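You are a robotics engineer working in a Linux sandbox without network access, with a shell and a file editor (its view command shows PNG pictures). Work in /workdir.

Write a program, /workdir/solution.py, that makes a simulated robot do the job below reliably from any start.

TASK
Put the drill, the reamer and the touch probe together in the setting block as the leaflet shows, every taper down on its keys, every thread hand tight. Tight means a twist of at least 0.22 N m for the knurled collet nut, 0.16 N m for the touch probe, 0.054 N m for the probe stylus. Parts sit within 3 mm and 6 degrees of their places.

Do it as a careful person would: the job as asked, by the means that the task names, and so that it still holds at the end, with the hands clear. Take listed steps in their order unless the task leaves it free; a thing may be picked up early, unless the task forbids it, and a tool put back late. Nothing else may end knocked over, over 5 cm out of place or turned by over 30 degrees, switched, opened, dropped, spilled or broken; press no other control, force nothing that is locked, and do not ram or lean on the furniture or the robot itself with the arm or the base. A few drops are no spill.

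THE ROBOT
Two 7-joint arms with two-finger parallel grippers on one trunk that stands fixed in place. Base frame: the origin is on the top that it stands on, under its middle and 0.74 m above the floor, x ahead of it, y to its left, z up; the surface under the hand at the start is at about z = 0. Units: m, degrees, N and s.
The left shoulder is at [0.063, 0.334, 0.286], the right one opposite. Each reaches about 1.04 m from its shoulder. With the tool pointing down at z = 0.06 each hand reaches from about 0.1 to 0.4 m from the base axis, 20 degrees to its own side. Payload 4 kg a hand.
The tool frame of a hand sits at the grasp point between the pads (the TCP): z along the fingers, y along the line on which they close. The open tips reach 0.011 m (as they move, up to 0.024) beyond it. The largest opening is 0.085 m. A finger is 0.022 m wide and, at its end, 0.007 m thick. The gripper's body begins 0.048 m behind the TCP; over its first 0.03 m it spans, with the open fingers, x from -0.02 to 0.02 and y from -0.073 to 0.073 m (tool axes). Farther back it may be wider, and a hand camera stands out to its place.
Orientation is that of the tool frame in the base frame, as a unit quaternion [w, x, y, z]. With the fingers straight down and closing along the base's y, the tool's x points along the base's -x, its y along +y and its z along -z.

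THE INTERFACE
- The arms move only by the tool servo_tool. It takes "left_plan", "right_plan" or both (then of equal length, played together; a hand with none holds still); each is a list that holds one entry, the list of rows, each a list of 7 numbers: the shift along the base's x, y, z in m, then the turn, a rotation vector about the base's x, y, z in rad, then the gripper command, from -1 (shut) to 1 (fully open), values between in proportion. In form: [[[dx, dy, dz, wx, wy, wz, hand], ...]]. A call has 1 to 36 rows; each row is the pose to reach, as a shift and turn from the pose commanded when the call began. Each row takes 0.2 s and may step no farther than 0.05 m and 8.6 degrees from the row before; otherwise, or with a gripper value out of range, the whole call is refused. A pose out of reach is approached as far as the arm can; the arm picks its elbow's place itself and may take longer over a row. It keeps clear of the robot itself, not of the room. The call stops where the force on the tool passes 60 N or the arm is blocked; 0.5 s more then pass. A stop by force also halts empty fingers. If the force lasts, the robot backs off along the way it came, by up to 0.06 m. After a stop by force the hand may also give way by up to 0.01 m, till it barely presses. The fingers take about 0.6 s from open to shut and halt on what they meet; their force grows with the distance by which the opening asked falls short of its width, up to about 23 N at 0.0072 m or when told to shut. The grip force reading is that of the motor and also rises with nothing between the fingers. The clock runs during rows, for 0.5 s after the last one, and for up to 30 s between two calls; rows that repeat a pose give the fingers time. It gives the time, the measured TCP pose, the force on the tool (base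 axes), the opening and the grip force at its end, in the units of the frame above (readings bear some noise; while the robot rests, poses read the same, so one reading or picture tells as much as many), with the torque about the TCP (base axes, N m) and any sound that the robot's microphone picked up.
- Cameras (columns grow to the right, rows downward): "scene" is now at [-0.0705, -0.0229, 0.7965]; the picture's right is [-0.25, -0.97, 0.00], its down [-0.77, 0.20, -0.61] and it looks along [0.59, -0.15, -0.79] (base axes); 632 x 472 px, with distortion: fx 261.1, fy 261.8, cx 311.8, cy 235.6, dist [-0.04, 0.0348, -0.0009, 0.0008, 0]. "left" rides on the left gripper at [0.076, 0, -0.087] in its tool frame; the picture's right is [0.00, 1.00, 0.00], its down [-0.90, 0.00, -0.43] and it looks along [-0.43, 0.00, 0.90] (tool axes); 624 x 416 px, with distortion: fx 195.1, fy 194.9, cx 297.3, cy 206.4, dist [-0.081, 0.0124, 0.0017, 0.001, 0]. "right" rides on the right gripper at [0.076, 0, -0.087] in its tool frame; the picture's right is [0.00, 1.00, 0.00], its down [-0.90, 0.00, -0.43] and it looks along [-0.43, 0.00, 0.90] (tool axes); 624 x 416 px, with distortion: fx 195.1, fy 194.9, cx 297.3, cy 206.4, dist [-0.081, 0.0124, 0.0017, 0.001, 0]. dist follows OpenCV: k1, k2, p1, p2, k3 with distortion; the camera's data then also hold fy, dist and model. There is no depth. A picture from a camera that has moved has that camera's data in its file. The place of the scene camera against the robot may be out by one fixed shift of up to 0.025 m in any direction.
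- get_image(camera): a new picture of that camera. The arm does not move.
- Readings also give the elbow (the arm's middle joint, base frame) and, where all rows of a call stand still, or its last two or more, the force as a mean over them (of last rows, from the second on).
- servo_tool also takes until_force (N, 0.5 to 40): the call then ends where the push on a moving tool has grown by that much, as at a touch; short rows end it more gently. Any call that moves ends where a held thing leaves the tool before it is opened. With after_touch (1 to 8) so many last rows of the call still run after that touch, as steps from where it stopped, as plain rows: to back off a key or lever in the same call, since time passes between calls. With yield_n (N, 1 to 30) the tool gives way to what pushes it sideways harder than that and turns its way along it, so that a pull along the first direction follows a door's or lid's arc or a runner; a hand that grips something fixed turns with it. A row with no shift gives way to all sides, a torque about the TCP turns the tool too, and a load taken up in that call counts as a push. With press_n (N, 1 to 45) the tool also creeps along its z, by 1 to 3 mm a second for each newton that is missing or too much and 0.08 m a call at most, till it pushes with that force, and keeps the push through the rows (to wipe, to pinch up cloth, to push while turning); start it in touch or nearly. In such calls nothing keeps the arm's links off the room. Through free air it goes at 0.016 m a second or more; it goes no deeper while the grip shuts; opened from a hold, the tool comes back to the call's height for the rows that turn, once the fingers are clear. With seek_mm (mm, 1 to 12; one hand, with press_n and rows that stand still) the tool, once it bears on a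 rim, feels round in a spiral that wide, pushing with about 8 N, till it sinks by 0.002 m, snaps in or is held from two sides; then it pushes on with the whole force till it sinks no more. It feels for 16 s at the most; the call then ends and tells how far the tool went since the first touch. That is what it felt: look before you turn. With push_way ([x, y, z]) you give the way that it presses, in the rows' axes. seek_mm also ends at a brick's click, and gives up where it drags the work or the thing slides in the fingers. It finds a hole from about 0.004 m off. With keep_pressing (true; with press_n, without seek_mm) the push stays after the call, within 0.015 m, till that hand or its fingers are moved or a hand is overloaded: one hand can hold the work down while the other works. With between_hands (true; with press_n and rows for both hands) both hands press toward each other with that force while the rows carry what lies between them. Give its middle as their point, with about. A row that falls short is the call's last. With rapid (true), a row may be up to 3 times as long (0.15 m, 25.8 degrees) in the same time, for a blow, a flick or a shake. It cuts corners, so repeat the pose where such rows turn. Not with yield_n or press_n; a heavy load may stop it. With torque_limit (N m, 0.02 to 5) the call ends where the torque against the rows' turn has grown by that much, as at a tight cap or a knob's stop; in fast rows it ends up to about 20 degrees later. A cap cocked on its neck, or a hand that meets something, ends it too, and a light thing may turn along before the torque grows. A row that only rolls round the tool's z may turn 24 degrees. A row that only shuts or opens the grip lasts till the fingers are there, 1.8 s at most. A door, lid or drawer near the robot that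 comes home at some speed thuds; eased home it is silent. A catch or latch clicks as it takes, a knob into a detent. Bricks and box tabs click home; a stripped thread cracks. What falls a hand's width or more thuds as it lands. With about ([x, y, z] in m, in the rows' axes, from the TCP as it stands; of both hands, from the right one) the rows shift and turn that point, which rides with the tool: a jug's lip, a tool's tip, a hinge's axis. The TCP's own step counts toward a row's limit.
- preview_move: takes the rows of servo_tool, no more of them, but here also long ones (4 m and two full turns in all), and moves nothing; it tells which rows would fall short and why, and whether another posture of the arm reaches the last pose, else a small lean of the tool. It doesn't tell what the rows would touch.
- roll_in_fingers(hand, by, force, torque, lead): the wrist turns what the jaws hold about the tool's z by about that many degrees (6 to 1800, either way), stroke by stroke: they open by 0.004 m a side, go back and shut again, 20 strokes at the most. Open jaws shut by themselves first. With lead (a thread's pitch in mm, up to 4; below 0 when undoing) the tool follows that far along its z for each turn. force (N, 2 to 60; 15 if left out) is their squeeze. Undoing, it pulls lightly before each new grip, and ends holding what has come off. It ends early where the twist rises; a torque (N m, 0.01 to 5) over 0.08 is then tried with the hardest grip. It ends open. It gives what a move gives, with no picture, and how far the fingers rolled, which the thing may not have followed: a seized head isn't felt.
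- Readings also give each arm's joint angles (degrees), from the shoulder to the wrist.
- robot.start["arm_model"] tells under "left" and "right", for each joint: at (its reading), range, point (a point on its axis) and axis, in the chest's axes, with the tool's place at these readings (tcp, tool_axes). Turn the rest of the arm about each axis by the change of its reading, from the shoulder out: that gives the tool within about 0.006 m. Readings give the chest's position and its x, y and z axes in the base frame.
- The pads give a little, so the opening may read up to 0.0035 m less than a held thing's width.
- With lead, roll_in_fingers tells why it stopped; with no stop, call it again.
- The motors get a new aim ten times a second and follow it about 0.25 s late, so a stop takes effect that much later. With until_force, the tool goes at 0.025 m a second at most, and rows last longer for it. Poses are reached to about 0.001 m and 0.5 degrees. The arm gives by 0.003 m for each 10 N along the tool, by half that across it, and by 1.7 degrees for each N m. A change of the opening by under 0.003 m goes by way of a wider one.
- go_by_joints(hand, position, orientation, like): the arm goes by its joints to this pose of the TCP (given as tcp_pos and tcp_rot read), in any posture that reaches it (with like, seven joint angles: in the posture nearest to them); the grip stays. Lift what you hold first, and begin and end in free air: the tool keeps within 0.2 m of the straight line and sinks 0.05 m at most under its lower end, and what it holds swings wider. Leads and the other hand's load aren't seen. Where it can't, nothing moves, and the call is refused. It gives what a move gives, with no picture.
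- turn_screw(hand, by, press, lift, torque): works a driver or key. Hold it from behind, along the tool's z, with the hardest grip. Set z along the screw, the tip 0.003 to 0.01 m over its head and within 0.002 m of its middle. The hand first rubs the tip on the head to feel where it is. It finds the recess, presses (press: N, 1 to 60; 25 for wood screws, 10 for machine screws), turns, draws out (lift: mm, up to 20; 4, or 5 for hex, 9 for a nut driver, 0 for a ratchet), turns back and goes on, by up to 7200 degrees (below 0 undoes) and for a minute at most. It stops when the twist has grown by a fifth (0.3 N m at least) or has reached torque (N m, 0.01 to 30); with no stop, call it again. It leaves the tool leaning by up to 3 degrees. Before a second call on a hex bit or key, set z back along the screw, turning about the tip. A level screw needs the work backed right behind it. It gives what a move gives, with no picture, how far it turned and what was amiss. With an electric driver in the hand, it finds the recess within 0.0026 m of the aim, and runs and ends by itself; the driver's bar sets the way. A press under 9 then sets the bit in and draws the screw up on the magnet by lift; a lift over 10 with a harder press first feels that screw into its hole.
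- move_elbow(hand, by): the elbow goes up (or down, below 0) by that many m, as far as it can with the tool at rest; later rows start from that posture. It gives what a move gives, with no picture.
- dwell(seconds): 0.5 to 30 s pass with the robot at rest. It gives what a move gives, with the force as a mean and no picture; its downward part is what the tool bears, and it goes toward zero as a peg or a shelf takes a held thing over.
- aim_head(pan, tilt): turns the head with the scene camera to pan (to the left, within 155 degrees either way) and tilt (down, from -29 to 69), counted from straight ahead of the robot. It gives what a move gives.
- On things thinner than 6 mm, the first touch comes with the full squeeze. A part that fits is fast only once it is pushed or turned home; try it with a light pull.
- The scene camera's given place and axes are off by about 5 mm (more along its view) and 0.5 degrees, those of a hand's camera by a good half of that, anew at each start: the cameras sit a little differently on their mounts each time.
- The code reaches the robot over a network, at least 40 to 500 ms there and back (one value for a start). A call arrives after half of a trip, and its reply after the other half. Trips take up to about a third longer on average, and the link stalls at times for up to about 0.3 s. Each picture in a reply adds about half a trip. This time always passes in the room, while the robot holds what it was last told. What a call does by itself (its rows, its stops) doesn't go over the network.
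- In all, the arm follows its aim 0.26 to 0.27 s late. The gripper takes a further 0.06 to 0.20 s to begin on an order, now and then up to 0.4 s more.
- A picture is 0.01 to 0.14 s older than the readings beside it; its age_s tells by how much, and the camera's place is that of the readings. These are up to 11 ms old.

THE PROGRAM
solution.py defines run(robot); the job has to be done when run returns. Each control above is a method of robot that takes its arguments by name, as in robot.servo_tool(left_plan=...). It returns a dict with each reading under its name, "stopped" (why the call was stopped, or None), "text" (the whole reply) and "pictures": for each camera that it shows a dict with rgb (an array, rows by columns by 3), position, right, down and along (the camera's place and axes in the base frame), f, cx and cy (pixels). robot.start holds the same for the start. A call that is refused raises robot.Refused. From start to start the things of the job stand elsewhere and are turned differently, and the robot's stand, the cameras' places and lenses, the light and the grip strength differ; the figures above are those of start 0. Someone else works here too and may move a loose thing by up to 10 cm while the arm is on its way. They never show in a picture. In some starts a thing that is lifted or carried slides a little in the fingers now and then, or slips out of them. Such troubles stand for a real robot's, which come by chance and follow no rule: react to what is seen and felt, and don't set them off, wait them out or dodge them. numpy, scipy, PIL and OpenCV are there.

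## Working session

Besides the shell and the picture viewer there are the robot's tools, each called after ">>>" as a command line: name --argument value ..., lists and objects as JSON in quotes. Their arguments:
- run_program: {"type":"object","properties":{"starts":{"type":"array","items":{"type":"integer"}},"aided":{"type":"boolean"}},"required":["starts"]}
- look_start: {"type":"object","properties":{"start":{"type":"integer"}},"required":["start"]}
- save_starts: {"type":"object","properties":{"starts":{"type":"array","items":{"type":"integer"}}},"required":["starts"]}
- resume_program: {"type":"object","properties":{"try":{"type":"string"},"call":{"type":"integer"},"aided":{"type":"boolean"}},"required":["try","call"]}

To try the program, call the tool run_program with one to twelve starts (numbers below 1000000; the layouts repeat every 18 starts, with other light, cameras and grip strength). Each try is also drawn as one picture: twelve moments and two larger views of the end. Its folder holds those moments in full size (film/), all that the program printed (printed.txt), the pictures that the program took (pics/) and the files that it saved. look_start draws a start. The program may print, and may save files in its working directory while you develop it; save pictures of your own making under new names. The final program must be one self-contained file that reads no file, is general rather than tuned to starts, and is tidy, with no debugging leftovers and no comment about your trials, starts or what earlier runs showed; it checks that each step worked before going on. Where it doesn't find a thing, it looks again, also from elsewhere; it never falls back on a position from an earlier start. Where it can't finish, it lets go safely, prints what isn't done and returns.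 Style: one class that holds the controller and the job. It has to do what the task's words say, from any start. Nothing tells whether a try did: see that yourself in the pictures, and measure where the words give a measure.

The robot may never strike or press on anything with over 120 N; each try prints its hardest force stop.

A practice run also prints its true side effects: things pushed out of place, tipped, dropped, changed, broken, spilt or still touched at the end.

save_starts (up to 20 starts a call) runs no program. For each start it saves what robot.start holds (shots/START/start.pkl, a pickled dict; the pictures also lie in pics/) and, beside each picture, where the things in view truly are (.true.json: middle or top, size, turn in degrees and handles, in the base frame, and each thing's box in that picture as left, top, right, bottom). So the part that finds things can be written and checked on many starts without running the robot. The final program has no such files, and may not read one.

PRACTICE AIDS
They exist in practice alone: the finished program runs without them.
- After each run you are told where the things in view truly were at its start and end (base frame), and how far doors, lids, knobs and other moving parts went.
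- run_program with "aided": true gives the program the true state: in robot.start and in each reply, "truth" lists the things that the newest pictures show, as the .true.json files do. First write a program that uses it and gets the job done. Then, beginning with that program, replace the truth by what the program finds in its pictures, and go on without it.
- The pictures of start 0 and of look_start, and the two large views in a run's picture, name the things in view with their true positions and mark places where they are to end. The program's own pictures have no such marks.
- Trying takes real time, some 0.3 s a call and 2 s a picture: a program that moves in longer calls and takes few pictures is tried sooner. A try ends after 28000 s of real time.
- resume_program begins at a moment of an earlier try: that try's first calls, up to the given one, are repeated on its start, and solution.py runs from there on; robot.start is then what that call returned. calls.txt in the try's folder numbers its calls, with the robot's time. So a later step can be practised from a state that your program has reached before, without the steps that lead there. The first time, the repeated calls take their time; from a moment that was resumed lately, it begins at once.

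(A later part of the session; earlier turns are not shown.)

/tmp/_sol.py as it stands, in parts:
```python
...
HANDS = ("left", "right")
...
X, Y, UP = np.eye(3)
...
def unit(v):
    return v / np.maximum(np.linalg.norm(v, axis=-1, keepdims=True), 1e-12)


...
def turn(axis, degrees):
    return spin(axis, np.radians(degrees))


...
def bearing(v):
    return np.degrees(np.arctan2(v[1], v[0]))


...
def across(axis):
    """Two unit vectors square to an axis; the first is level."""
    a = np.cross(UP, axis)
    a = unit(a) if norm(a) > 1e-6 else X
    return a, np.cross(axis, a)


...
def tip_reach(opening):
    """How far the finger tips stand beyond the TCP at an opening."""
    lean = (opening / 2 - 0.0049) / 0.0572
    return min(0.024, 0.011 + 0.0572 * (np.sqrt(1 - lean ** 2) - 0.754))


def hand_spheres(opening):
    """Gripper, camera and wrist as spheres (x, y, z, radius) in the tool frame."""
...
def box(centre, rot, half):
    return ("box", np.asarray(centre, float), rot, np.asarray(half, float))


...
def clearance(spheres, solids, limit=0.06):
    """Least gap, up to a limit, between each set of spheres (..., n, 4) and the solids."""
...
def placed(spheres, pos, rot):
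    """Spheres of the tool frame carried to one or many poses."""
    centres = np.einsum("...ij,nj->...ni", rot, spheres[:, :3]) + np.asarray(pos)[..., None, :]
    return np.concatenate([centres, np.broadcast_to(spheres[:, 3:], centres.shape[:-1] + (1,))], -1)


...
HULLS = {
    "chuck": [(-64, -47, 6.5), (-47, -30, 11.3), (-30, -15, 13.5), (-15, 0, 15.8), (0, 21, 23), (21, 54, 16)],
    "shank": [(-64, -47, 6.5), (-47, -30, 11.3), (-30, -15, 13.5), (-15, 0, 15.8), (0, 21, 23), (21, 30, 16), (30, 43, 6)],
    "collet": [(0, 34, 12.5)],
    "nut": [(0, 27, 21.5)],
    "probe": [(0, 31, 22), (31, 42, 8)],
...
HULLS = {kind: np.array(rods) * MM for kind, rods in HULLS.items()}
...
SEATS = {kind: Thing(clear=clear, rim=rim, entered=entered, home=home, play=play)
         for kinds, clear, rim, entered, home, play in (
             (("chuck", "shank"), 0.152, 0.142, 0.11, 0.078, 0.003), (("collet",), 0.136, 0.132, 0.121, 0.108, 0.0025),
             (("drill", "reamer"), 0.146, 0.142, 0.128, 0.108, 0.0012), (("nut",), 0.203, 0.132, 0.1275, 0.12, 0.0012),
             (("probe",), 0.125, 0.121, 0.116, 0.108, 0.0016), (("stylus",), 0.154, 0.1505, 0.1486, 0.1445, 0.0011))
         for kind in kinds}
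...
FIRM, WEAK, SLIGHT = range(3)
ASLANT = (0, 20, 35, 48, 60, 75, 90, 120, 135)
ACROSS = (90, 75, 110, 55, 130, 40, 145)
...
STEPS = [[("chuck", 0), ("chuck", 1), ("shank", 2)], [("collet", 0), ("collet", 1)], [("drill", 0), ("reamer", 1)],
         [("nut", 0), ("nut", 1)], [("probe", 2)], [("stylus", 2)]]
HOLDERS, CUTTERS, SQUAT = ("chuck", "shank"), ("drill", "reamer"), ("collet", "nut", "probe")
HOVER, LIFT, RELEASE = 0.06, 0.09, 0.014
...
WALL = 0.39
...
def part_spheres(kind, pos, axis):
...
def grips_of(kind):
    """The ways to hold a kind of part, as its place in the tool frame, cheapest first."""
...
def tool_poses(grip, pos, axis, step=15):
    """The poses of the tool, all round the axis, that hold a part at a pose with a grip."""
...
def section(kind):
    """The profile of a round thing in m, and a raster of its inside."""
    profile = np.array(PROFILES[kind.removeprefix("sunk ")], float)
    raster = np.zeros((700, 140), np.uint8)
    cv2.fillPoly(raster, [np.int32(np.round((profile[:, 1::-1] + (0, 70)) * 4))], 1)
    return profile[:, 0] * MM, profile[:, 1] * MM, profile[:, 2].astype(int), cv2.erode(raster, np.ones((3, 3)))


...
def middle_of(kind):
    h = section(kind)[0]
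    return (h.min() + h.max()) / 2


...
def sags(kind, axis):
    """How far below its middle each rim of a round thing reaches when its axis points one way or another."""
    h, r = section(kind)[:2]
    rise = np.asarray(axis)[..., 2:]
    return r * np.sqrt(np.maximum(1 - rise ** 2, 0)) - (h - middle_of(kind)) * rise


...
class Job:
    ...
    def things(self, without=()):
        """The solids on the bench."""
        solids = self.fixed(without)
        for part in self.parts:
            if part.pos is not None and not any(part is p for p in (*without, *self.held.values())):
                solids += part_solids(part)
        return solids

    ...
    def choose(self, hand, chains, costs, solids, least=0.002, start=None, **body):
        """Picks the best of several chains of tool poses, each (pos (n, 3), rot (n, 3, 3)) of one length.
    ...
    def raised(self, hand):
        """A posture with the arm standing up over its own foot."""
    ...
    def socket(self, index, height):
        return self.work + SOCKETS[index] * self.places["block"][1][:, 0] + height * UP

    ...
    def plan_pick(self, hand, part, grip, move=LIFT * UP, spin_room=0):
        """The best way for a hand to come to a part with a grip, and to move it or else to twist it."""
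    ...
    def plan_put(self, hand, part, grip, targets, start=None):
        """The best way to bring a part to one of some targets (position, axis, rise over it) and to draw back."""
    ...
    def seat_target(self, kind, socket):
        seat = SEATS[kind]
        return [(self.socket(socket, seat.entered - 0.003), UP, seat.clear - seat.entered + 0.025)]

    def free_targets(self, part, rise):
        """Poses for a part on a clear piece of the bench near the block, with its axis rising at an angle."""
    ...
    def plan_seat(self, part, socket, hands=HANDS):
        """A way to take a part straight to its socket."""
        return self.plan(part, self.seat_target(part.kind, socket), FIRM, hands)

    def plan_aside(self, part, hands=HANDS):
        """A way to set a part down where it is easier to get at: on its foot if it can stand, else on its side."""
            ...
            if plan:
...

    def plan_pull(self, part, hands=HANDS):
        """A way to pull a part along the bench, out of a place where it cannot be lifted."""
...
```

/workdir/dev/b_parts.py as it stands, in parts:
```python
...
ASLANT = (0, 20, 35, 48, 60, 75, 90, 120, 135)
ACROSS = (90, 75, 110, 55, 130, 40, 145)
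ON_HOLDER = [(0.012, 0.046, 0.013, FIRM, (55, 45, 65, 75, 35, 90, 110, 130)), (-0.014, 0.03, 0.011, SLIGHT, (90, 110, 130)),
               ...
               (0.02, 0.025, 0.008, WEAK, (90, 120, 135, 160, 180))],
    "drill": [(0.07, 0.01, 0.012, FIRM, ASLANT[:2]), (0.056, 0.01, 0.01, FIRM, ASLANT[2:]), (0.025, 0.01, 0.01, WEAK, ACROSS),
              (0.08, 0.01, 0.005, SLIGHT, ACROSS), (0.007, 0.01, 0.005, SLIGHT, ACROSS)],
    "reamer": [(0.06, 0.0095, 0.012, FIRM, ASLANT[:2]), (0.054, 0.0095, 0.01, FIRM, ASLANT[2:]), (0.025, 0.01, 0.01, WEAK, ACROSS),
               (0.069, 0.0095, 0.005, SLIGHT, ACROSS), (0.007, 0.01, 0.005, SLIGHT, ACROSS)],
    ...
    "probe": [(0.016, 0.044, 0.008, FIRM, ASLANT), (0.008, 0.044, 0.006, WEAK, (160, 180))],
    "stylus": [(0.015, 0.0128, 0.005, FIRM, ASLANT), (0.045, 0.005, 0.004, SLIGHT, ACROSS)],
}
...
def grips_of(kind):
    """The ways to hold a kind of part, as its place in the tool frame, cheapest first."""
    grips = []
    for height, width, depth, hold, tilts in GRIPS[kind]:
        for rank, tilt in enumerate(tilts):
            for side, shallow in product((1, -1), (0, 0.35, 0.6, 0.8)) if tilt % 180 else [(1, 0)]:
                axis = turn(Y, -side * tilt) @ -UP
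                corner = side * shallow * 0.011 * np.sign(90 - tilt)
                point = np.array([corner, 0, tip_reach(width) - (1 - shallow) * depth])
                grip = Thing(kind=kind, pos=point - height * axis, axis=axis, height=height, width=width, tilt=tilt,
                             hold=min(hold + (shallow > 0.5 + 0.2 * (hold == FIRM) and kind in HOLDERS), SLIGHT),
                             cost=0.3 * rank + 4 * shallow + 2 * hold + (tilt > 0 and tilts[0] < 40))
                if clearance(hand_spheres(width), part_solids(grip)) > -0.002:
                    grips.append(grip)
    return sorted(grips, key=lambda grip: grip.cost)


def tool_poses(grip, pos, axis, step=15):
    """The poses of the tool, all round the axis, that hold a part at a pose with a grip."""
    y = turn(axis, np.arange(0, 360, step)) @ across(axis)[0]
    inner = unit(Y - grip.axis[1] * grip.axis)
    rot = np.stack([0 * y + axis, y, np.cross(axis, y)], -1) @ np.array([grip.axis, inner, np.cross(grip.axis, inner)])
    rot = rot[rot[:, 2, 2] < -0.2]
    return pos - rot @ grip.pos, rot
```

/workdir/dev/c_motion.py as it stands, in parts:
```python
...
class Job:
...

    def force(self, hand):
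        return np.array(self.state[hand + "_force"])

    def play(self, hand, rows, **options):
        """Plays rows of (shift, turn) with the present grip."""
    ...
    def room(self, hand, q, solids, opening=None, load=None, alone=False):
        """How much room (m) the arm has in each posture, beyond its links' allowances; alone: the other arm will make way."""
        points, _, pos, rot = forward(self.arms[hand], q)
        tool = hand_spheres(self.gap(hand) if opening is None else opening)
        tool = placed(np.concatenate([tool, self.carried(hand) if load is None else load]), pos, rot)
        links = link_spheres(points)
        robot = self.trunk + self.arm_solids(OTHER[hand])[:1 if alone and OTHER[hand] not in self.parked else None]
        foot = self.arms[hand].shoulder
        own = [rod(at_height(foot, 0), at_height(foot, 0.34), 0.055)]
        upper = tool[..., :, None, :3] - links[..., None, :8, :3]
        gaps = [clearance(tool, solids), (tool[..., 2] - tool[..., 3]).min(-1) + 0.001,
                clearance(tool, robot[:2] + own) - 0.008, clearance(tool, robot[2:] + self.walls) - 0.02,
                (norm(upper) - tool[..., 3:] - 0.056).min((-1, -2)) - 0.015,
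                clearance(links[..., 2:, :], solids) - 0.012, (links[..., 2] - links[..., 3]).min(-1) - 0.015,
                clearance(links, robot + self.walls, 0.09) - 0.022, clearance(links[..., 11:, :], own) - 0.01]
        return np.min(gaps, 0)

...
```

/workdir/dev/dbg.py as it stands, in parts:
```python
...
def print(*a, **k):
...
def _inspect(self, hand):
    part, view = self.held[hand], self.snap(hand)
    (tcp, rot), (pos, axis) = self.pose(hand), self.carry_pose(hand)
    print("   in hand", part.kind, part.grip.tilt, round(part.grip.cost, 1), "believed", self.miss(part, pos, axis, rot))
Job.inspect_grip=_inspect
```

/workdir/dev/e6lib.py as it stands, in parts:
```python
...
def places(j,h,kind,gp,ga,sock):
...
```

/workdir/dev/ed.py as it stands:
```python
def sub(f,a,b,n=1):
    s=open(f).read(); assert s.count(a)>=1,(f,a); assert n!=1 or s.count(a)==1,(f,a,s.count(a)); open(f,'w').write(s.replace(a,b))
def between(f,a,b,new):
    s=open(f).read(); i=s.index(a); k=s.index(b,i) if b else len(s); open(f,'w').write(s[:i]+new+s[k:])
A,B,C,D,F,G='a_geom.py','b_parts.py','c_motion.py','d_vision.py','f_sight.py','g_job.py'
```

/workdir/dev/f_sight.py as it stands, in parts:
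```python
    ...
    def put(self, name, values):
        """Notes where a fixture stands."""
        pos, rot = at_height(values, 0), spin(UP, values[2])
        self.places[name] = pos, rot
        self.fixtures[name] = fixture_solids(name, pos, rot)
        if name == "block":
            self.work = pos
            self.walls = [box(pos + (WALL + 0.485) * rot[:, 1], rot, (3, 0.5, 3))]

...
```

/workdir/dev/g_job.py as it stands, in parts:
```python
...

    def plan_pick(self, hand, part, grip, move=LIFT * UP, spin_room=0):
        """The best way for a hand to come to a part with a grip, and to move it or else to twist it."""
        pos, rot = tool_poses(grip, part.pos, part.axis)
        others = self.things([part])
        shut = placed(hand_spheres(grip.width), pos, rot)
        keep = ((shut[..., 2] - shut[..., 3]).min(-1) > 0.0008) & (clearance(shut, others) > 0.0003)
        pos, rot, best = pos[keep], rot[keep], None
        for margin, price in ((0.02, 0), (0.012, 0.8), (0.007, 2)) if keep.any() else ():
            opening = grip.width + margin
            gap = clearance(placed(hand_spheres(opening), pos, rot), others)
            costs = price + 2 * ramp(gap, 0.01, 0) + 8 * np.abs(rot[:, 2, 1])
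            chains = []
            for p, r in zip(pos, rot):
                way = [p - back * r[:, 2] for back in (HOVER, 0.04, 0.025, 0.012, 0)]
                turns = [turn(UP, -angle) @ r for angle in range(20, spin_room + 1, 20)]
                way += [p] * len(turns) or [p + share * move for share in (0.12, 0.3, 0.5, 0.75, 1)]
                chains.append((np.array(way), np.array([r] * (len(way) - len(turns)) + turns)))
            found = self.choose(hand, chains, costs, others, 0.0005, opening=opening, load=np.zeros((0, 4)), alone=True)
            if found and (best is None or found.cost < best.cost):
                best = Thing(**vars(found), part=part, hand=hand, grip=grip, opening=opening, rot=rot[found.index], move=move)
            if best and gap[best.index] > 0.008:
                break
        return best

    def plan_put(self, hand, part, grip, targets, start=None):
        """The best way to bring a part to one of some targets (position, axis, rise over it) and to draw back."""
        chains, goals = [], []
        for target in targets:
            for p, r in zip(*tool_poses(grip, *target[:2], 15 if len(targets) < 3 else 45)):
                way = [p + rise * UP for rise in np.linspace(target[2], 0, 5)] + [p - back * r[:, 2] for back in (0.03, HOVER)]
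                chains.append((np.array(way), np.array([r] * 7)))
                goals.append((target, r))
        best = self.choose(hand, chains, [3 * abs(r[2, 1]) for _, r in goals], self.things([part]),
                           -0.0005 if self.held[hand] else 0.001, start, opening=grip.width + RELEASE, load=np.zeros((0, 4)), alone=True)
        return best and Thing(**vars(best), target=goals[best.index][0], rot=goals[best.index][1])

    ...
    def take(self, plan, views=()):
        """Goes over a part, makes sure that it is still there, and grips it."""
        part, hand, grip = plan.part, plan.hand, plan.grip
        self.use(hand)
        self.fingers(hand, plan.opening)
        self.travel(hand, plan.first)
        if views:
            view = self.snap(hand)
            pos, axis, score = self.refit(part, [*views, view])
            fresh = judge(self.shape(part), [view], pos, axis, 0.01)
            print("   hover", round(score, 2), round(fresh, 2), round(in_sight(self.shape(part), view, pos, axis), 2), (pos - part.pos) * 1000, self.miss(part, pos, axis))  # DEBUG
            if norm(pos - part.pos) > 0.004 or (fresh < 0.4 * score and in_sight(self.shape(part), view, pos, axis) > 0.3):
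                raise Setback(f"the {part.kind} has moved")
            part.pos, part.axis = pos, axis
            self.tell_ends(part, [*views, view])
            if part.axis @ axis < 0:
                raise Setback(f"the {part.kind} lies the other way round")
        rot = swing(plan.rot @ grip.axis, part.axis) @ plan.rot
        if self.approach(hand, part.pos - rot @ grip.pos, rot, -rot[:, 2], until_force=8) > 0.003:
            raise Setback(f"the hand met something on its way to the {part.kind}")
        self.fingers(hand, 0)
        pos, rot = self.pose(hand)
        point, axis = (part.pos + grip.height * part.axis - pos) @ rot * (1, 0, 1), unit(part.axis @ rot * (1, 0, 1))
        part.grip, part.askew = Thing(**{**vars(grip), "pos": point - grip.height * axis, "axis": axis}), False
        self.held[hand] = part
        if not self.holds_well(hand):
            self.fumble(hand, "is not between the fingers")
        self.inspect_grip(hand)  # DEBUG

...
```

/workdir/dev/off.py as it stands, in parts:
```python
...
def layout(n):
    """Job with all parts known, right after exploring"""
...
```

```bash
cd /workdir/dev && cat > /tmp/p1.py <<'EOF'
from ed import *
sub(G,'''    def plan_pick(self, hand, part, grip, move=LIFT * UP, spin_room=0):
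        """The best way for a hand to come to a part with a grip, and to move it or else to twist it."""
        pos, rot = tool_poses(grip, part.pos, part.axis)
        others = self.things([part])
        shut = placed(hand_spheres(grip.width), pos, rot)
        keep = ((shut[..., 2] - shut[..., 3]).min(-1) > 0.0008) & (clearance(shut, others) > 0.0003)
        pos, rot, best = pos[keep], rot[keep], None
        for margin, price in ((0.02, 0), (0.012, 0.8), (0.007, 2)) if keep.any() else ():
''','''    def plan_pick(self, hand, part, grip, move=LIFT * UP, spin_room=0):
        """The best way for a hand to come to a part with a grip, and to move it or else to twist it."""
        others, best = self.things([part]), None
        pos, rot = tool_poses(grip, part.pos, part.axis, others, 0.0003)
        for margin, price in ((0.02, 0), (0.012, 0.8), (0.007, 2)) if len(pos) else ():
''')
sub(G,'''        chains, goals = [], []
        for target in targets:
            for p, r in zip(*tool_poses(grip, *target[:2], 15 if len(targets) < 3 else 45)):''','''        others, least, chains, goals = self.things([part]), -0.0005 if self.held[hand] else 0.001, [], []
        for target in targets:
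            for p, r in zip(*tool_poses(grip, *target[:2], others, least - 0.0005, 15 if len(targets) < 3 else 45)):''')
sub(G,'''        best = self.choose(hand, chains, [3 * abs(r[2, 1]) for _, r in goals], self.things([part]),
                           -0.0005 if self.held[hand] else 0.001, start, opening=grip.width + RELEASE, load=np.zeros((0, 4)), alone=True)''',
'''        best = self.choose(hand, chains, [3 * abs(r[2, 1]) for _, r in goals], others, least, start,
                           opening=grip.width + RELEASE, load=np.zeros((0, 4)), alone=True)''')
between(B,'def tool_poses(',None,'''def tool_poses(grip, pos, axis, solids, least, step=15):
    """The poses of the tool, all round the axis, that hold a part at a pose with a grip and keep off the solids."""
    y = turn(axis, np.arange(0, 360, step)) @ across(axis)[0]
    inner = X if grip.axis[1] else Y
    rot = np.stack([0 * y + axis, y, np.cross(axis, y)], -1) @ np.array([grip.axis, inner, np.cross(grip.axis, inner)])
    pos = pos - rot @ grip.pos
    shut = placed(hand_spheres(grip.width), pos, rot)
    keep = (rot[:, 2, 2] < -0.2) & ((shut[..., 2] - shut[..., 3]).min(-1) > least + 0.0005) & (clearance(shut, solids) > least)
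    return pos[keep], rot[keep]
''')
sub(B,'''                    grips.append(grip)
''','''                    grips.append(grip)
    for side in (1, -1) if kind in SQUAT else ():
        length = HULLS[kind][-1, 1]
        grips.append(Thing(kind=kind, pos=np.array([0, -side * length / 2, tip_reach(length) - 0.005]), axis=side * Y,
                           height=length / 2, width=length, tilt=90, hold=WEAK, cost=6))
''')
sub(B,'''    """The ways to hold a kind of part, as its place in the tool frame, cheapest first."""''',
'''    """The ways to hold a kind of part, as its place in the tool frame, cheapest first; a squat one also by its ends."""''')
sub(B,'''"stylus": [(0.015, 0.0128, 0.005, FIRM, ASLANT), (0.045, 0.005, 0.004, SLIGHT, ACROSS)],''',
'''"stylus": [(0.015, 0.0128, 0.005, FIRM, ASLANT[:2]), (0.0185, 0.0128, 0.005, FIRM, ASLANT[2:]),
               (0.045, 0.005, 0.004, SLIGHT, ACROSS)],''')
sub(G,'''        point, axis = (part.pos + grip.height * part.axis - pos) @ rot * (1, 0, 1), unit(part.axis @ rot * (1, 0, 1))
''','''        point = (part.pos + grip.height * part.axis - pos) @ rot * (1, 0, 1)
        axis = grip.axis if grip.axis[1] else unit(part.axis @ rot * (1, 0, 1))
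''')
sub(F,'''            self.walls = [box(pos + (WALL + 0.485) * rot[:, 1], rot, (3, 0.5, 3))]''',
'''            self.walls = [box(pos + rot @ (0, WALL + 0.5 - proud, 3 + low), rot, (3, 0.5, 3))
                          for proud, low in ((0.002, 0), (0.028, 0.1))]''')
sub(C,'''        gaps = [clearance(tool, solids), (tool''','''        gaps = [clearance(tool, solids + self.walls), (tool''')
sub(C,'''clearance(tool, robot[2:] + self.walls) - 0.02,''','''clearance(tool, robot[2:]) - 0.02,''')
EOF
PYTHONPATH=. python /tmp/p1.py && grep -n "tool_poses\|turn(Y, -side" *.py | grep -v '^t[0-9]' ; cat > t29.py <<'EOF'
from off import *
rng=np.random.default_rng(0)
def ladder(j,p,s):
    out=[]
    for name,f in (('seat',lambda:j.plan_seat(p,s)),('aside',lambda:j.plan_aside(p)),('pull',lambda:j.plan_pull(p))):
        t=time.process_time(); pl=f()
        out.append(f"{name}:{(pl.hand[0],round(float(pl.grip.height),4),pl.grip.tilt,pl.grip.hold,round(float(pl.grip.cost),1),round(float(pl.total),1)) if pl else None} {time.process_time()-t:.1f}s")
        if pl: break
    return ' | '.join(out)
def stage(j,upto):
    items=[it for st in STEPS for it in st]
    for p,(k,s) in zip(j.parts[:upto],items): p.socket=s; p.pos=j.socket(s,SEATS[k].home); p.axis=UP; p.done=True
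    return j.parts[upto],items[upto][1]
def lay(p,m,yaw,rise):
    ax=UP if rise==90 else turn(UP,yaw)@turn(Y,-rise)@X; m=np.array(m); m[2]=sags(p.kind,ax).max(); p.pos,p.axis=m-middle_of(p.kind)*ax,ax
def fresh(n):
    j=layout(n)
    for h in HANDS: j.state[h+'_joint angles']=np.degrees(j.raised(h)).tolist()
    j.parked={'right'}; j.active='left'; return j
if __name__=='__main__':
  for n in (11,4):
    for upto,rise in ((10,-8),(3,7),(9,0),(7,0)):
        j=fresh(n); p,s=stage(j,upto); R=j.places['block'][1]; yaw=bearing(R[:,0])
        tg=j.free_targets(p,rise)[0]; p.pos,p.axis=tg[0]-0.002*UP,tg[1]; print(n,p.kind,'open',ladder(j,p,s),flush=True)
        L=np.ptp(section(p.kind)[0]); r=HULLS[p.kind][:,2].max()
        for name,a,d in (('base to wall',-90,L/2),('top to wall',90,L/2),('along wall',0,r)):
            for x in (0.3,-0.3,0.0,0.4,-0.4):
                lay(p,j.work+R@(x,WALL-d,0),yaw+a,rise)
                if clearance(part_spheres(p.kind,p.pos,p.axis),j.things([p]),0.1)>0.05: break
            print(n,p.kind,name,x,ladder(j,p,s),flush=True)
EOF
timeout 550 python t29.py
```

```text
b_parts.py:154:                axis = turn(Y, -side * tilt) @ -UP
b_parts.py:169:def tool_poses(grip, pos, axis, solids, least, step=15):
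g_job.py:7:        pos, rot = tool_poses(grip, part.pos, part.axis, others, 0.0003)
g_job.py:29:            for p, r in zip(*tool_poses(grip, *target[:2], others, least - 0.0005, 15 if len(targets) < 3 else 45)):
11 stylus open seat:('r', 0.0185, 60, 0, 4.0, 7.4) 1.2s
11 stylus base to wall -0.3 seat:None 5.5s | aside:None 5.0s | pull:('l', 0.0185, 60, 0, 3.0, 4.1) 0.3s
11 stylus top to wall -0.3 seat:None 4.8s | aside:None 5.5s | pull:('l', 0.0185, 135, 0, 4.2, 5.3) 1.9s
11 stylus along wall 0.3 seat:None 2.3s | aside:None 1.8s | pull:None 11.5s
11 collet open seat:('l', 0.0295, 75, 0, 1.9, 4.7) 0.8s
11 collet base to wall -0.3 seat:None 7.7s | aside:None 20.0s | pull:('l', 0.0295, 48, 0, 2.7, 3.8) 1.2s
11 collet top to wall -0.3 seat:None 6.8s | aside:None 20.0s | pull:None 60.5s
11 collet along wall 0.3 seat:None 3.7s | aside:None 12.7s | pull:None 26.6s
11 probe open seat:('r', 0.016, 48, 0, 1.9, 5.0) 1.4s
11 probe base to wall -0.3 seat:None 13.9s | aside:None 29.6s | pull:('l', 0.016, 48, 0, 1.9, 3.0) 0.1s
11 probe top to wall -0.3 seat:None 8.3s | aside:('r', 0.008, 160, 1, 3.4, 8.6) 15.7s
11 probe along wall -0.3 seat:None 8.7s | aside:None 18.9s | pull:('l', 0.021, 90, 1, 6.0, 7.1) 8.9s
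11 nut open seat:('l', 0.016, 75, 0, 3.9, 9.6) 5.1s
11 nut base to wall -0.3 seat:None 9.2s | aside:None 19.7s | pull:('l', 0.016, 48, 0, 1.9, 3.0) 0.1s
11 nut top to wall -0.3 seat:None 10.8s | aside:None 21.4s | pull:('l', 0.008, 160, 1, 3.4, 7.3) 39.8s
11 nut along wall -0.3 seat:None 12.1s | aside:None 28.5s | pull:('l', 0.0135, 90, 1, 6.0, 7.1) 12.3s
4 stylus open seat:None 3.1s | aside:('l', 0.0185, 90, 0, 2.2, 3.0) 0.2s
4 stylus base to wall -0.3 seat:None 4.2s | aside:None 3.1s | pull:('l', 0.0185, 60, 0, 3.0, 4.0) 0.3s
4 stylus top to wall -0.3 seat:None 2.6s | aside:None 3.2s | pull:('l', 0.0185, 135, 0, 6.0, 9.8) 7.9s
4 stylus along wall -0.3 seat:None 3.5s | aside:None 3.9s | pull:None 28.6s
4 collet open seat:('l', 0.0295, 75, 0, 1.9, 3.8) 0.7s
```

```bash
cd /workdir/dev && cat > t30.py <<'EOF'
from t29 import *
def table(n,upto,rise):
    j=fresh(n); p,s=stage(j,upto); tgs=j.free_targets(p,rise)[:6]
    for g in grips_of(p.kind):
        if g.hold or g.tilt in (0,20) or g.tilt>90: continue
        put=[h[0] for h in HANDS if j.plan_put(h,p,g,j.seat_target(p.kind,s))]
        picks=''
        for tg in tgs:
            p.pos,p.axis=tg[0]-0.002*UP,tg[1]
            picks+=''.join(h[0] if j.plan_pick(h,p,g) else '.' for h in HANDS)+' '
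        if put or picks.strip('. '): print(n,p.kind,g.tilt,'side',int(np.sign(g.axis[0])),round(float(g.cost),1),'put',''.join(put),'pick',picks,flush=True)
table(4,10,-8)
EOF
timeout 550 python t30.py
```

```text
4 stylus 35 side 1 1.0 put lr pick .. .. .. .. .. .. 
4 stylus 35 side -1 1.0 put lr pick .. .. .. .. .. .. 
4 stylus 48 side 1 1.3 put lr pick .. .. .. .. .. .. 
4 stylus 48 side -1 1.3 put lr pick .. .. .. .. .. .. 
4 stylus 60 side 1 1.6 put lr pick .. .. .. .. .. .. 
4 stylus 60 side -1 1.6 put lr pick .. .. .. .. .. .. 
4 stylus 75 side 1 1.9 put lr pick .. .. .. .. .. .. 
4 stylus 75 side -1 1.9 put lr pick .. .. .. .. .. .. 
4 stylus 90 side 1 2.2 put  pick l. l. l. l. l. l. 
4 stylus 90 side -1 2.2 put  pick l. l. l. l. l. l. 
4 stylus 35 side 1 2.4 put lr pick .. .. .. .. .. .. 
4 stylus 35 side -1 2.4 put lr pick .. .. .. .. .. .. 
4 stylus 48 side 1 2.7 put lr pick .. .. .. .. .. .. 
4 stylus 48 side -1 2.7 put lr pick .. .. .. .. .. .. 
4 stylus 60 side 1 3.0 put  pick .. l. l. .. lr .. 
4 stylus 60 side -1 3.0 put  pick .. l. .. .. lr .. 
4 stylus 75 side 1 3.3 put  pick l. l. l. .. lr l. 
4 stylus 75 side -1 3.3 put  pick l. l. l. lr lr l. 
4 stylus 35 side 1 3.4 put lr pick .. .. .. .. .. .. 
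4 stylus 35 side -1 3.4 put lr pick .. l. .. .. lr .. 
4 stylus 90 side 1 3.6 put  pick l. l. l. l. l. l. 
4 stylus 90 side -1 3.6 put  pick l. l. l. l. l. l. 
4 stylus 48 side 1 3.7 put lr pick .. l. l. .. lr .. 
4 stylus 48 side -1 3.7 put lr pick .. l. .. .. lr .. 
4 stylus 60 side 1 4.0 put lr pick .. l. l. .. lr .. 
4 stylus 60 side -1 4.0 put lr pick .. l. l. .. lr .. 
4 stylus 35 side 1 4.2 put lr pick .. .. .. .. .. .. 
4 stylus 35 side -1 4.2 put lr pick .. l. .. .. lr .. 
4 stylus 75 side 1 4.3 put  pick l. l. l. lr lr lr 
4 stylus 75 side -1 4.3 put  pick l. l. l. lr lr lr 
4 stylus 48 side 1 4.5 put lr pick .. l. l. .. lr .. 
4 stylus 48 side -1 4.5 put lr pick .. l. l. .. lr .. 
4 stylus 90 side 1 4.6 put  pick l. l. lr lr l. lr 
4 stylus 90 side -1 4.6 put  pick l. l. lr lr l. lr 
4 stylus 60 side 1 4.8 put lr pick .. l. l. .. lr .. 
4 stylus 60 side -1 4.8 put lr pick .. l. l. .. lr l. 
4 stylus 75 side 1 5.1 put  pick l. l. l. lr lr lr 
4 stylus 75 side -1 5.1 put  pick l. l. l. lr lr lr 
4 stylus 90 side 1 5.4 put  pick l. l. lr lr l. lr 
4 stylus 90 side -1 5.4 put  pick l. l. lr lr l. lr 
```

```bash
cd /workdir/dev && cat > /tmp/p2.py <<'EOF'
from ed import *
sub(B,'''(0.0185, 0.0128, 0.005, FIRM, ASLANT[2:]),
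               (0.045, 0.005, 0.004, SLIGHT, ACROSS)],''','''(0.021, 0.0128, 0.005, FIRM, (75, 90)),
               (0.018, 0.0128, 0.005, FIRM, (35, 48, 60, 120, 135)), (0.045, 0.005, 0.004, SLIGHT, ACROSS)],''')
sub(B,"(tilt > 0 and tilts[0] < 40))","(tilt > 0 and kind not in HOLDERS))")
sub(B,"hold=WEAK, cost=6))","hold=WEAK, cost=7))")
EOF
PYTHONPATH=. python /tmp/p2.py; cat > t30.py <<'EOF'
from t29 import *
for n in map(int,sys.argv[1:]):
  for upto,rise in ((10,-8),(3,7),(4,7),(5,0),(6,0)):
    j=fresh(n); p,s=stage(j,upto); tgs=j.free_targets(p,rise)[:6]; out=[]
    for tg in tgs[::2]:
        p.pos,p.axis=tg[0]-0.002*UP,tg[1]; pl=j.plan_seat(p,s)
        out.append(f"{pl.hand[0]}{pl.grip.tilt}/{pl.grip.cost:.1f}" if pl else '-')
    print(n,p.kind,' '.join(out),flush=True)
EOF
(timeout 500 python t30.py 0 1 2 3 4 5 > /tmp/a.txt &  timeout 500 python t30.py 6 7 8 9 10 11 > /tmp/b.txt; wait); cat /tmp/a.txt /tmp/b.txt | paste - - - - -
```

```text
0 stylus l75/2.4 l75/2.4 l75/2.4	0 collet l75/1.9 l75/1.9 l60/1.6	0 collet l75/1.9 l75/1.9 l60/1.6	0 drill l75/5.1 r35/4.2 l60/4.8	0 reamer l75/5.1 l75/5.1 l60/4.8
1 stylus l75/2.4 l75/2.4 l75/2.4	1 collet l75/1.9 l75/1.9 l60/1.6	1 collet l75/1.9 l60/1.6 l60/1.6	1 drill l75/5.1 l60/4.8 l75/5.1	1 reamer l75/5.1 l60/4.8 l75/5.1
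2 stylus r75/2.4 l75/2.4 r75/2.4	2 collet l75/1.9 l75/1.9 l60/1.6	2 collet l75/1.9 l75/1.9 l60/1.6	2 drill l75/5.1 r35/4.2 l60/4.8	2 reamer l75/5.1 l75/5.1 l60/4.8
3 stylus - l75/2.4 l75/2.4	3 collet r20/1.3 l60/1.6 r60/1.6	3 collet r20/1.3 l60/1.6 r60/1.6	3 drill - r35/4.2 l48/4.5	3 reamer - l75/5.1 l48/4.5
4 stylus l75/2.4 l75/2.4 l75/2.4	4 collet l75/1.9 l75/1.9 l60/1.6	4 collet l75/1.9 l75/1.9 l60/1.6	4 drill l75/5.1 l60/4.8 l35/4.2	4 reamer l75/5.1 l60/4.8 l48/4.5
5 stylus l75/2.4 l75/2.4 l75/2.4	5 collet l75/1.9 l75/1.9 l60/1.6	5 collet l75/1.9 l75/1.9 l60/1.6	5 drill l75/5.1 r35/4.2 l48/4.5	5 reamer l75/5.1 l75/5.1 l48/4.5
6 stylus r75/2.4 l75/2.4 r75/2.4	6 collet l75/1.9 l75/1.9 l60/1.6	6 collet l75/1.9 l75/1.9 l60/1.6	6 drill l75/5.1 l75/5.1 l60/4.8	6 reamer l75/5.1 l75/5.1 l60/4.8
7 stylus l75/2.4 l75/2.4 l75/2.4	7 collet l75/1.9 l75/1.9 l60/1.6	7 collet l75/1.9 l75/1.9 l60/1.6	7 drill l75/5.1 r48/4.5 l48/4.5	7 reamer l75/5.1 l75/5.1 l60/4.8
8 stylus l75/2.4 l75/2.4 l75/2.4	8 collet r75/1.9 l60/1.6 l60/1.6	8 collet l75/1.9 l75/1.9 l60/1.6	8 drill r75/5.1 r35/4.2 l60/4.8	8 reamer l75/5.1 l75/5.1 l60/4.8
9 stylus l75/2.4 l75/2.4 l75/2.4	9 collet - r60/1.6 l60/1.6	9 collet - l60/1.6 l60/1.6	9 drill - r35/4.2 l60/4.8	9 reamer - l60/4.8 l60/4.8
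10 stylus r75/2.4 l75/2.4 r75/2.4	10 collet l75/1.9 l75/1.9 l60/1.6	10 collet l75/1.9 l75/1.9 l60/1.6	10 drill l75/5.1 l75/5.1 l60/4.8	10 reamer l75/5.1 l75/5.1 l60/4.8
11 stylus r75/2.4 l75/2.4 r75/2.4	11 collet l75/1.9 l75/1.9 l60/1.6	11 collet l75/1.9 l75/1.9 l60/1.6	11 drill - l75/5.1 l48/4.5	11 reamer - l75/5.1 l48/4.5
```

```bash
cd /workdir/runs && grep -H "in hand \(drill\|reamer\|stylus\|collet\) [1-9]" 02[45]_*/log.txt | sed 's/log.txt: *in hand//; s/believed//' | cut -c1-100 | head -50; grep -c '' /workdir/runs/025_start1/log.txt
```

```text
024_start11/ collet 60 2.2  err [0.5, -0.2, -2.4] tilt 77/83
024_start11/ collet 160 6.1  err [0.6, 0.0, -0.2] tilt 180/180
024_start15/ collet 60 2.2  err [-1.0, -0.6, -1.0] tilt 84/83
024_start15/ collet 60 2.2  err [-2.2, 0.1, 0.1] tilt 0/2
024_start16/ collet 20 1.3  err [0.0, -0.1, 0.0] tilt 0/0
024_start16/ collet 75 2.5  err [0.7, -0.5, -0.5] tilt 83/83
024_start16/ collet 75 2.5  err [1.0, -0.1, -0.0] tilt 0/1
024_start16/ collet 75 2.5  err [-0.6, -0.3, -0.9] tilt 82/83
024_start16/ collet 75 2.5  err [-0.6, 0.2, -1.1] tilt 0/1
024_start16/ reamer 75 3.3  err [-0.4, 0.3, 0.1] tilt 76/76
024_start16/ reamer 75 3.3  err [-0.2, -0.2, 0.1] tilt 0/0
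024_start17/ collet 20 1.3  err [0.8, 0.0, 0.3] tilt 0/0
024_start17/ collet 160 6.1  err [0.7, -0.3, -0.3] tilt 180/180
024_start17/ collet 160 6.1  err [0.9, -0.3, -1.4] tilt 90/90
024_start17/ collet 60 2.2  err [0.1, -0.7, -1.1] tilt 82/83
024_start17/ collet 60 2.2  err [-0.0, -0.3, -1.0] tilt 0/1
024_start17/ stylus 75 2.5  err [-5.7, 1.1, -3.0] tilt 91/71
025_start1/ drill 75 5.1  err [-0.0, -0.7, -0.0] tilt 90/90
025_start1/ drill 75 5.1  err [-0.4, -0.1, 0.0] tilt 0/0
025_start1/ stylus 75 3.9  err [-0.5, -0.6, 0.9] tilt 90/90
025_start1/ stylus 75 3.9  err [-0.5, -0.5, 0.6] tilt 0/0
025_start1/ stylus 75 3.9  err [-0.6, 0.1, 0.4] tilt 90/90
025_start1/ stylus 75 3.9  err [-0.3, -0.3, 0.7] tilt 90/90
025_start1/ stylus 75 3.9  err [-0.3, -0.2, 0.4] tilt 1/1
025_start1/ stylus 75 3.9  err [-0.1, 0.9, 0.8] tilt 90/90
025_start1/ stylus 75 3.9  err [-0.3, -0.3, -0.3] tilt 90/90
025_start1/ stylus 75 3.9  err [-0.5, 0.0, -0.1] tilt 0/0
025_start1/ stylus 75 3.9  err [-0.5, 0.1, 0.6] tilt 90/90
025_start1/ stylus 75 3.9  err [-0.0, -0.3, -0.3] tilt 90/90
025_start1/ stylus 75 3.9  err [0.4, -0.8, 0.2] tilt 0/1
025_start1/ stylus 75 3.9  err [-0.3, 0.2, -0.2] tilt 90/90
025_start11/ collet 35 1.0  err [-0.7, -0.0, 0.5] tilt 0/0
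025_start11/ collet 35 1.0  err [-0.1, -0.0, 0.4] tilt 0/0
025_start11/ collet 35 1.0  err [0.3, 0.7, 0.2] tilt 0/0
025_start11/ collet 35 1.0  err [0.3, 0.4, -0.1] tilt 0/1
025_start15/ reamer 35 4.2  err [-1.7, -0.4, -1.6] tilt 91/90
025_start15/ reamer 60 4.8  err [-1.9, -1.2, -1.2] tilt 90/90
025_start15/ reamer 60 4.8  err [0.5, 0.4, -0.4] tilt 91/90
025_start15/ reamer 60 4.8  err [0.6, -0.1, -0.1] tilt 0/1
025_start15/ stylus 60 3.6  err [1.1, 0.0, -0.7] tilt 117/117
025_start15/ stylus 60 3.6  err [-1.0, 0.1, -1.2] tilt 0/0
025_start2/ collet 35 1.0  err [-0.5, 0.2, -0.3] tilt 0/3
025_start2/ collet 75 5.1  err [0.2, 0.1, -1.1] tilt 82/83
025_start2/ collet 75 5.1  err [-0.1, 0.4, -0.5] tilt 0/2
025_start2/ reamer 75 3.3  err [-1.5, 0.3, -1.1] tilt 74/76
025_start2/ reamer 75 3.3  err [-1.5, -0.4, -1.1] tilt 0/1
025_start2/ stylus 20 3.7  err [0.9, -0.6, 0.4] tilt 89/90
025_start2/ stylus 20 3.7  err [0.1, -0.2, 0.5] tilt 1/2
1978
```

```bash
cd /workdir/dev && cat > /tmp/p3.py <<'EOF'
from ed import *
sub(B,'''ACROSS = (90,''','''STEEP = (75, 60, 48, 90, 120, 135)
ACROSS = (90,''')
sub(B,"(0.07, 0.01, 0.012, FIRM, ASLANT[:2]), (0.056, 0.01, 0.01, FIRM, ASLANT[2:])","(0.07, 0.01, 0.012, FIRM, ASLANT[:3]), (0.056, 0.01, 0.01, FIRM, STEEP)")
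sub(B,"(0.06, 0.0095, 0.012, FIRM, ASLANT[:2]), (0.054, 0.0095, 0.01, FIRM, ASLANT[2:])","(0.06, 0.0095, 0.012, FIRM, ASLANT[:3]), (0.054, 0.0095, 0.01, FIRM, STEEP)")
sub(B,"(0.015, 0.0128, 0.005, FIRM, ASLANT[:2]), (0.021, 0.0128, 0.005, FIRM, (75, 90)),","(0.015, 0.0128, 0.005, FIRM, ASLANT[:3]), (0.021, 0.0128, 0.005, FIRM, STEEP[:1]),")
sub(B,"(0.018, 0.0128, 0.005, FIRM, (35, 48, 60, 120, 135))","(0.018, 0.0128, 0.005, FIRM, STEEP[1:])")
sub(C,'''    def force(self, hand):
        return np.array(self.state[hand + "_force"])

''','')
EOF
PYTHONPATH=. python /tmp/p3.py; grep -n "self.force\|\.force(" a_geom.py b_parts.py c_motion.py f_sight.py g_job.py dbg.py inj.py; sed -i 's/for upto,rise in ((10,-8),(3,7),(4,7),(5,0),(6,0))/for upto,rise in ((10,0),(5,0),(6,0))/' t30.py; (timeout 500 python t30.py 0 1 2 3 > /tmp/a.txt &  timeout 500 python t30.py 8 9 10 11 > /tmp/b.txt; wait); cat /tmp/a.txt /tmp/b.txt | paste - - - 
cat > final.sh <<'EOF'
#!/bin/bash
cd /workdir/dev; cat a_geom.py b_parts.py d_vision.py c_motion.py f_sight.py g_job.py h_run.txt | grep -v '# DEBUG' > ${1:-../solution.py}; python -c "import ast;ast.parse(open('${1:-/workdir/solution.py}').read())"
EOF
chmod +x final.sh; ./build.sh dbg.py e9.py
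```

```text
0 stylus l75/2.4 l75/2.4 l75/2.4	0 drill l75/4.2 l75/4.2 l60/4.5	0 reamer l75/4.2 l75/4.2 l75/4.2
1 stylus l75/2.4 l75/2.4 l75/2.4	1 drill l75/4.2 l75/4.2 l75/4.2	1 reamer l75/4.2 l75/4.2 l75/4.2
2 stylus r75/2.4 l75/2.4 r75/2.4	2 drill l75/4.2 r75/4.2 l60/4.5	2 reamer l75/4.2 l75/4.2 l75/4.2
3 stylus l75/2.4 l75/2.4 l75/2.4	3 drill - r75/4.2 l60/4.5	3 reamer - l75/4.2 l75/4.2
8 stylus l75/2.4 l75/2.4 l75/2.4	8 drill r75/4.2 r75/4.2 l60/4.5	8 reamer l75/4.2 l75/4.2 l60/4.5
9 stylus l75/2.4 l75/2.4 l75/2.4	9 drill - r75/4.2 r75/4.2	9 reamer - l75/4.2 l75/4.2
10 stylus r75/2.4 l75/2.4 r75/2.4	10 drill l75/4.2 l75/4.2 l60/4.5	10 reamer l75/4.2 l75/4.2 l75/4.2
11 stylus r75/2.4 l75/2.4 r75/2.4	11 drill - l75/4.2 l60/4.5	11 reamer - l75/4.2 l75/4.2
```

>>> run_program --starts '[116,108,119,120,123,125,121,122]'

```text
start 116: the simulator could not run this start; take another

start 108: the simulator could not run this start; take another

start 119: the simulator could not run this start; take another

start 120: the program ran to its end; ended at 1701 s after 491 calls; force stops 0; side effects: none; picture: runs/026_start120/film.png
truly, at the start (base frame, m): collet chuck middle [0.218, -0.125, 0.023], turned -173.0 degrees; collet middle [0.421, -0.368, 0.017], turned 139.0 degrees; collet chuck middle [0.077, -0.167, 0.023], turned -164.0 degrees; collet middle [0.404, -0.109, 0.017], turned -14.0 degrees; twist drill middle [0.619, -0.372, 0.049], turned -59.0 degrees; reamer middle [0.568, -0.403, 0.042], turned -59.0 degrees; probe shank middle [0.314, -0.052, 0.025], turned 141.0 degrees; knurled collet nut middle [0.266, -0.396, 0.014], turned 167.0 degrees; knurled collet nut middle [0.342, -0.254, 0.014], turned 79.0 degrees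; touch probe middle [0.411, -0.01, 0.021], turned 48.0 degrees; probe stylus middle [0.516, -0.434, 0.043], turned -59.0 degrees; leaflet middle [0.798, -0.286, 0.133], turned -52.0 degrees; tool board middle [0.568, -0.403, 0.011], turned -59.0 degrees
truly, at the end (base frame, m): collet chuck middle [0.308, -0.117, 0.073], turned -47.0 degrees; collet middle [0.378, -0.187, 0.125], turned -180.0 degrees; collet chuck middle [0.378, -0.187, 0.073], turned 133.0 degrees; collet middle [0.308, -0.117, 0.125], turned -4.0 degrees; twist drill middle [0.308, -0.117, 0.153], turned -18.0 degrees; reamer middle [0.378, -0.187, 0.146], turned -17.0 degrees; probe shank middle [0.449, -0.258, 0.068], turned 133.0 degrees; knurled collet nut middle [0.308, -0.117, 0.133], turned -127.0 degrees; knurled collet nut middle [0.378, -0.187, 0.133], turned 97.0 degrees; touch probe middle [0.449, -0.258, 0.129], turned 0.0 degrees; probe stylus middle [0.449, -0.258, 0.172], turned -30.0 degrees
done 11 cpu 189 setbacks 1 All parts are seated and the threads are tight.

start 123: the program ran to its end; ended at 1492 s after 477 calls; force stops 0; side effects: none; picture: runs/026_start123/film.png
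truly, at the start (base frame, m): collet chuck middle [0.243, -0.118, 0.026], turned -43.0 degrees; collet middle [0.291, -0.277, 0.017], turned 50.0 degrees; collet chuck middle [0.155, 0.128, 0.023], turned -177.0 degrees; collet middle [0.179, -0.223, 0.017], turned 110.0 degrees; twist drill middle [0.53, -0.306, 0.049], turned -52.0 degrees; reamer middle [0.483, -0.343, 0.042], turned -52.0 degrees; probe shank middle [0.401, -0.067, 0.019], turned 90.0 degrees; knurled collet nut middle [0.278, -0.436, 0.014], turned -33.0 degrees; knurled collet nut middle [0.357, 0.018, 0.014], turned 135.0 degrees; touch probe middle [0.167, -0.118, 0.021], turned 177.0 degrees; probe stylus middle [0.436, -0.38, 0.043], turned -52.0 degrees; tool board middle [0.483, -0.343, 0.011], turned -52.0 degrees; taper carrier middle [0.229, 0.092, 0.037], turned -52.0 degrees; leaflet middle [0.725, -0.219, 0.133], turned -43.0 degrees
truly, at the end (base frame, m): collet chuck middle [0.307, -0.117, 0.073], turned 135.0 degrees; collet chuck middle [0.237, -0.046, 0.073], turned 136.0 degrees; twist drill middle [0.237, -0.046, 0.153], turned 12.0 degrees; reamer middle [0.308, -0.116, 0.146], turned -7.0 degrees; probe shank middle [0.378, -0.187, 0.068], turned -44.0 degrees; knurled collet nut middle [0.307, -0.117, 0.133], turned 32.0 degrees; knurled collet nut middle [0.237, -0.046, 0.133], turned 109.0 degrees; touch probe middle [0.378, -0.187, 0.129], turned -153.0 degrees; probe stylus middle [0.378, -0.187, 0.172], turned -6.0 degrees
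done 11 cpu 197 setbacks 0 All parts are seated and the threads are tight.

start 125: the program ran to its end; ended at 1410 s after 453 calls; force stops 0; side effects: none; picture: runs/026_start125/film.png
truly, at the start (base frame, m): collet chuck middle [0.056, -0.156, 0.023], turned -42.0 degrees; collet middle [0.34, -0.334, 0.017], turned -146.0 degrees; collet chuck middle [0.42, -0.025, 0.023], turned 39.0 degrees; collet middle [0.409, -0.297, 0.017], turned -27.0 degrees; twist drill middle [0.518, -0.378, 0.049], turned -56.0 degrees; reamer middle [0.469, -0.412, 0.042], turned -56.0 degrees; probe shank middle [0.194, -0.289, 0.019], turned 133.0 degrees; knurled collet nut middle [0.495, -0.052, 0.014], turned -144.0 degrees; knurled collet nut middle [0.261, -0.198, 0.014], turned -42.0 degrees; touch probe middle [0.492, -0.58, 0.021], turned -90.0 degrees; probe stylus middle [0.419, -0.446, 0.043], turned -56.0 degrees; tool board middle [0.469, -0.412, 0.011], turned -56.0 degrees; leaflet middle [0.708, -0.259, 0.133], turned -52.0 degrees
truly, at the end (base frame, m): collet chuck middle [0.379, -0.188, 0.073], turned -44.0 degrees; collet middle [0.378, -0.188, 0.125], turned -117.0 degrees; collet chuck middle [0.307, -0.117, 0.073], turned -45.0 degrees; collet middle [0.307, -0.117, 0.125], turned 17.0 degrees; twist drill middle [0.307, -0.117, 0.153], turned 19.0 degrees; reamer middle [0.379, -0.188, 0.146], turned -10.0 degrees; probe shank middle [0.448, -0.258, 0.068], turned -44.0 degrees; knurled collet nut middle [0.307, -0.117, 0.133], turned -157.0 degrees; knurled collet nut middle [0.379, -0.188, 0.133], turned -54.0 degrees; touch probe middle [0.448, -0.258, 0.129], turned -46.0 degrees; probe stylus middle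 [0.448, -0.258, 0.172], turned 4.0 degrees
done 11 cpu 182 setbacks 0 All parts are seated and the threads are tight.

start 121: the program did not end by itself; ended at 91 s after 42 calls; force stops 0; side effects: none; picture: runs/026_start121/film.png
truly, at the start (base frame, m): collet chuck middle [0.131, -0.061, 0.023], turned -72.0 degrees; collet middle [0.285, -0.247, 0.017], turned -40.0 degrees; collet chuck middle [0.24, -0.002, 0.023], turned 120.0 degrees; collet middle [0.422, -0.192, 0.017], turned -93.0 degrees; twist drill middle [0.525, -0.409, 0.049], turned -43.0 degrees; reamer middle [0.484, -0.453, 0.042], turned -43.0 degrees; probe shank middle [0.255, -0.07, 0.023], turned -142.0 degrees; knurled collet nut middle [0.302, -0.362, 0.014], turned -162.0 degrees; knurled collet nut middle [0.531, -0.29, 0.014], turned 49.0 degrees; touch probe middle [0.412, -0.102, 0.021], turned -159.0 degrees; probe stylus middle [0.443, -0.497, 0.043], turned -43.0 degrees; tool board middle [0.484, -0.453, 0.011], turned -43.0 degrees; leaflet middle [0.719, -0.228, 0.133], turned -46.0 degrees; taper carrier middle [0.204, 0.066, 0.037], turned -51.0 degrees
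truly, at the end (base frame, m): collet chuck middle [0.131, -0.061, 0.023], turned -72.0 degrees; collet middle [0.285, -0.247, 0.017], turned -40.0 degrees; collet chuck middle [0.24, -0.002, 0.023], turned 120.0 degrees; collet middle [0.422, -0.192, 0.017], turned -93.0 degrees; twist drill middle [0.525, -0.409, 0.049], turned -43.0 degrees; reamer middle [0.484, -0.453, 0.042], turned -43.0 degrees; probe shank middle [0.255, -0.07, 0.023], turned -142.0 degrees; knurled collet nut middle [0.302, -0.362, 0.014], turned -162.0 degrees; knurled collet nut middle [0.531, -0.29, 0.014], turned 49.0 degrees; touch probe middle [0.412, -0.102, 0.021], turned -159.0 degrees; probe stylus middle [0.443, -0.497, 0.043], turned -43.0 degrees; taper carrier middle [0.204, 0.066, 0.037], turned -51.0 degrees; tool board middle [0.484, -0.453, 0.011], turned -43.0 degrees; leaflet middle [0.719, -0.228, 0.133], turned -46.0 degrees

start 122: the simulator could not run this start; take another
```

```bash
cd /workdir/runs; ls -la 026_start121 | head -40; cat 026_start121/printed.txt | tail -20; tail -8 026_start121/log.txt | cut -c1-220; tail -5 026_start121/calls.txt | cut -c1-200; ls -d 026*; df -h /workdir /tmp; free -m; du -sh /workdir/runs
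```

```text
total 14708
drwxr-xr-x  4 agent agent    4096 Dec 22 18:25 .
drwxr-xr-x 73 agent agent    4096 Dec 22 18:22 ..
-rw-r--r--  1 agent agent     865 Jan  1  1970 calls.txt
drwxr-xr-x  2 agent agent    4096 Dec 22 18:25 film
-rw-r--r--  1 agent agent 1440179 Jan  1  1970 film.png
-rw-r--r--  1 agent agent    3595 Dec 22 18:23 log.txt
drwxr-xr-x  2 agent agent    4096 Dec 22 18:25 pics
-rw-r--r--  1 agent agent       0 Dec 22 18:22 printed.txt
-rw-r--r--  1 agent agent  108553 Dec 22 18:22 solution.py
-rw-r--r--  1 agent agent  899343 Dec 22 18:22 v001.pkl
-rw-r--r--  1 agent agent  783183 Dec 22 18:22 v002.pkl
-rw-r--r--  1 agent agent  783183 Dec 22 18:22 v003.pkl
-rw-r--r--  1 agent agent  783747 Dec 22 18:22 v004.pkl
-rw-r--r--  1 agent agent  783747 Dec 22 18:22 v005.pkl
-rw-r--r--  1 agent agent  784499 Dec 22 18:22 v006.pkl
-rw-r--r--  1 agent agent  784499 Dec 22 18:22 v007.pkl
-rw-r--r--  1 agent agent  784499 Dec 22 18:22 v008.pkl
-rw-r--r--  1 agent agent  784499 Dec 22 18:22 v009.pkl
-rw-r--r--  1 agent agent  784499 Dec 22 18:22 v010.pkl
-rw-r--r--  1 agent agent  784499 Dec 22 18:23 v011.pkl
-rw-r--r--  1 agent agent  784499 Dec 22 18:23 v012.pkl
-rw-r--r--  1 agent agent  784499 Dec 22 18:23 v013.pkl
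-rw-r--r--  1 agent agent  784499 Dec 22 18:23 v014.pkl
-rw-r--r--  1 agent agent  784499 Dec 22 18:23 v015.pkl
-rw-r--r--  1 agent agent  784499 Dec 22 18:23 v016.pkl
-rw-r--r--  1 agent agent  784499 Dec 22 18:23 v017.pkl
   hole reamer 0.35 [ 0.4849 -0.4526  0.004 ]
   hole reamer 0.29 [ 0.5255 -0.4087  0.004 ]
   hole stylus 0.26 [ 0.4442 -0.4969  0.016 ]
   hole stylus 0.14 [ 0.4848 -0.454   0.016 ]
   hole drill 0.11 [ 0.485  -0.4528  0.004 ]
   hole stylus 0.1 [ 0.5256 -0.4095  0.016 ]
   hole reamer 0.1 [ 0.4378 -0.4973  0.004 ]
   hole drill -0.08 [ 0.4371 -0.4973  0.004 ]
38 82.3 s get_image
39 85.8 s servo_tool
40 86.0 s get_image
41 91.1 s servo_tool
42 91.3 s get_image
026_start108
026_start116
026_start119
026_start120
026_start121
026_start122
026_start123
026_start125
Filesystem      Size  Used Avail Use% Mounted on
/dev/vda        252G  7.8G   74G  10% /
/dev/vda        252G  7.8G   74G  10% /
               total        used        free      shared  buff/cache   available
Mem:            3984         384        3328          13         504        3600
Swap:              0           0           0
6.2G	/workdir/runs
```

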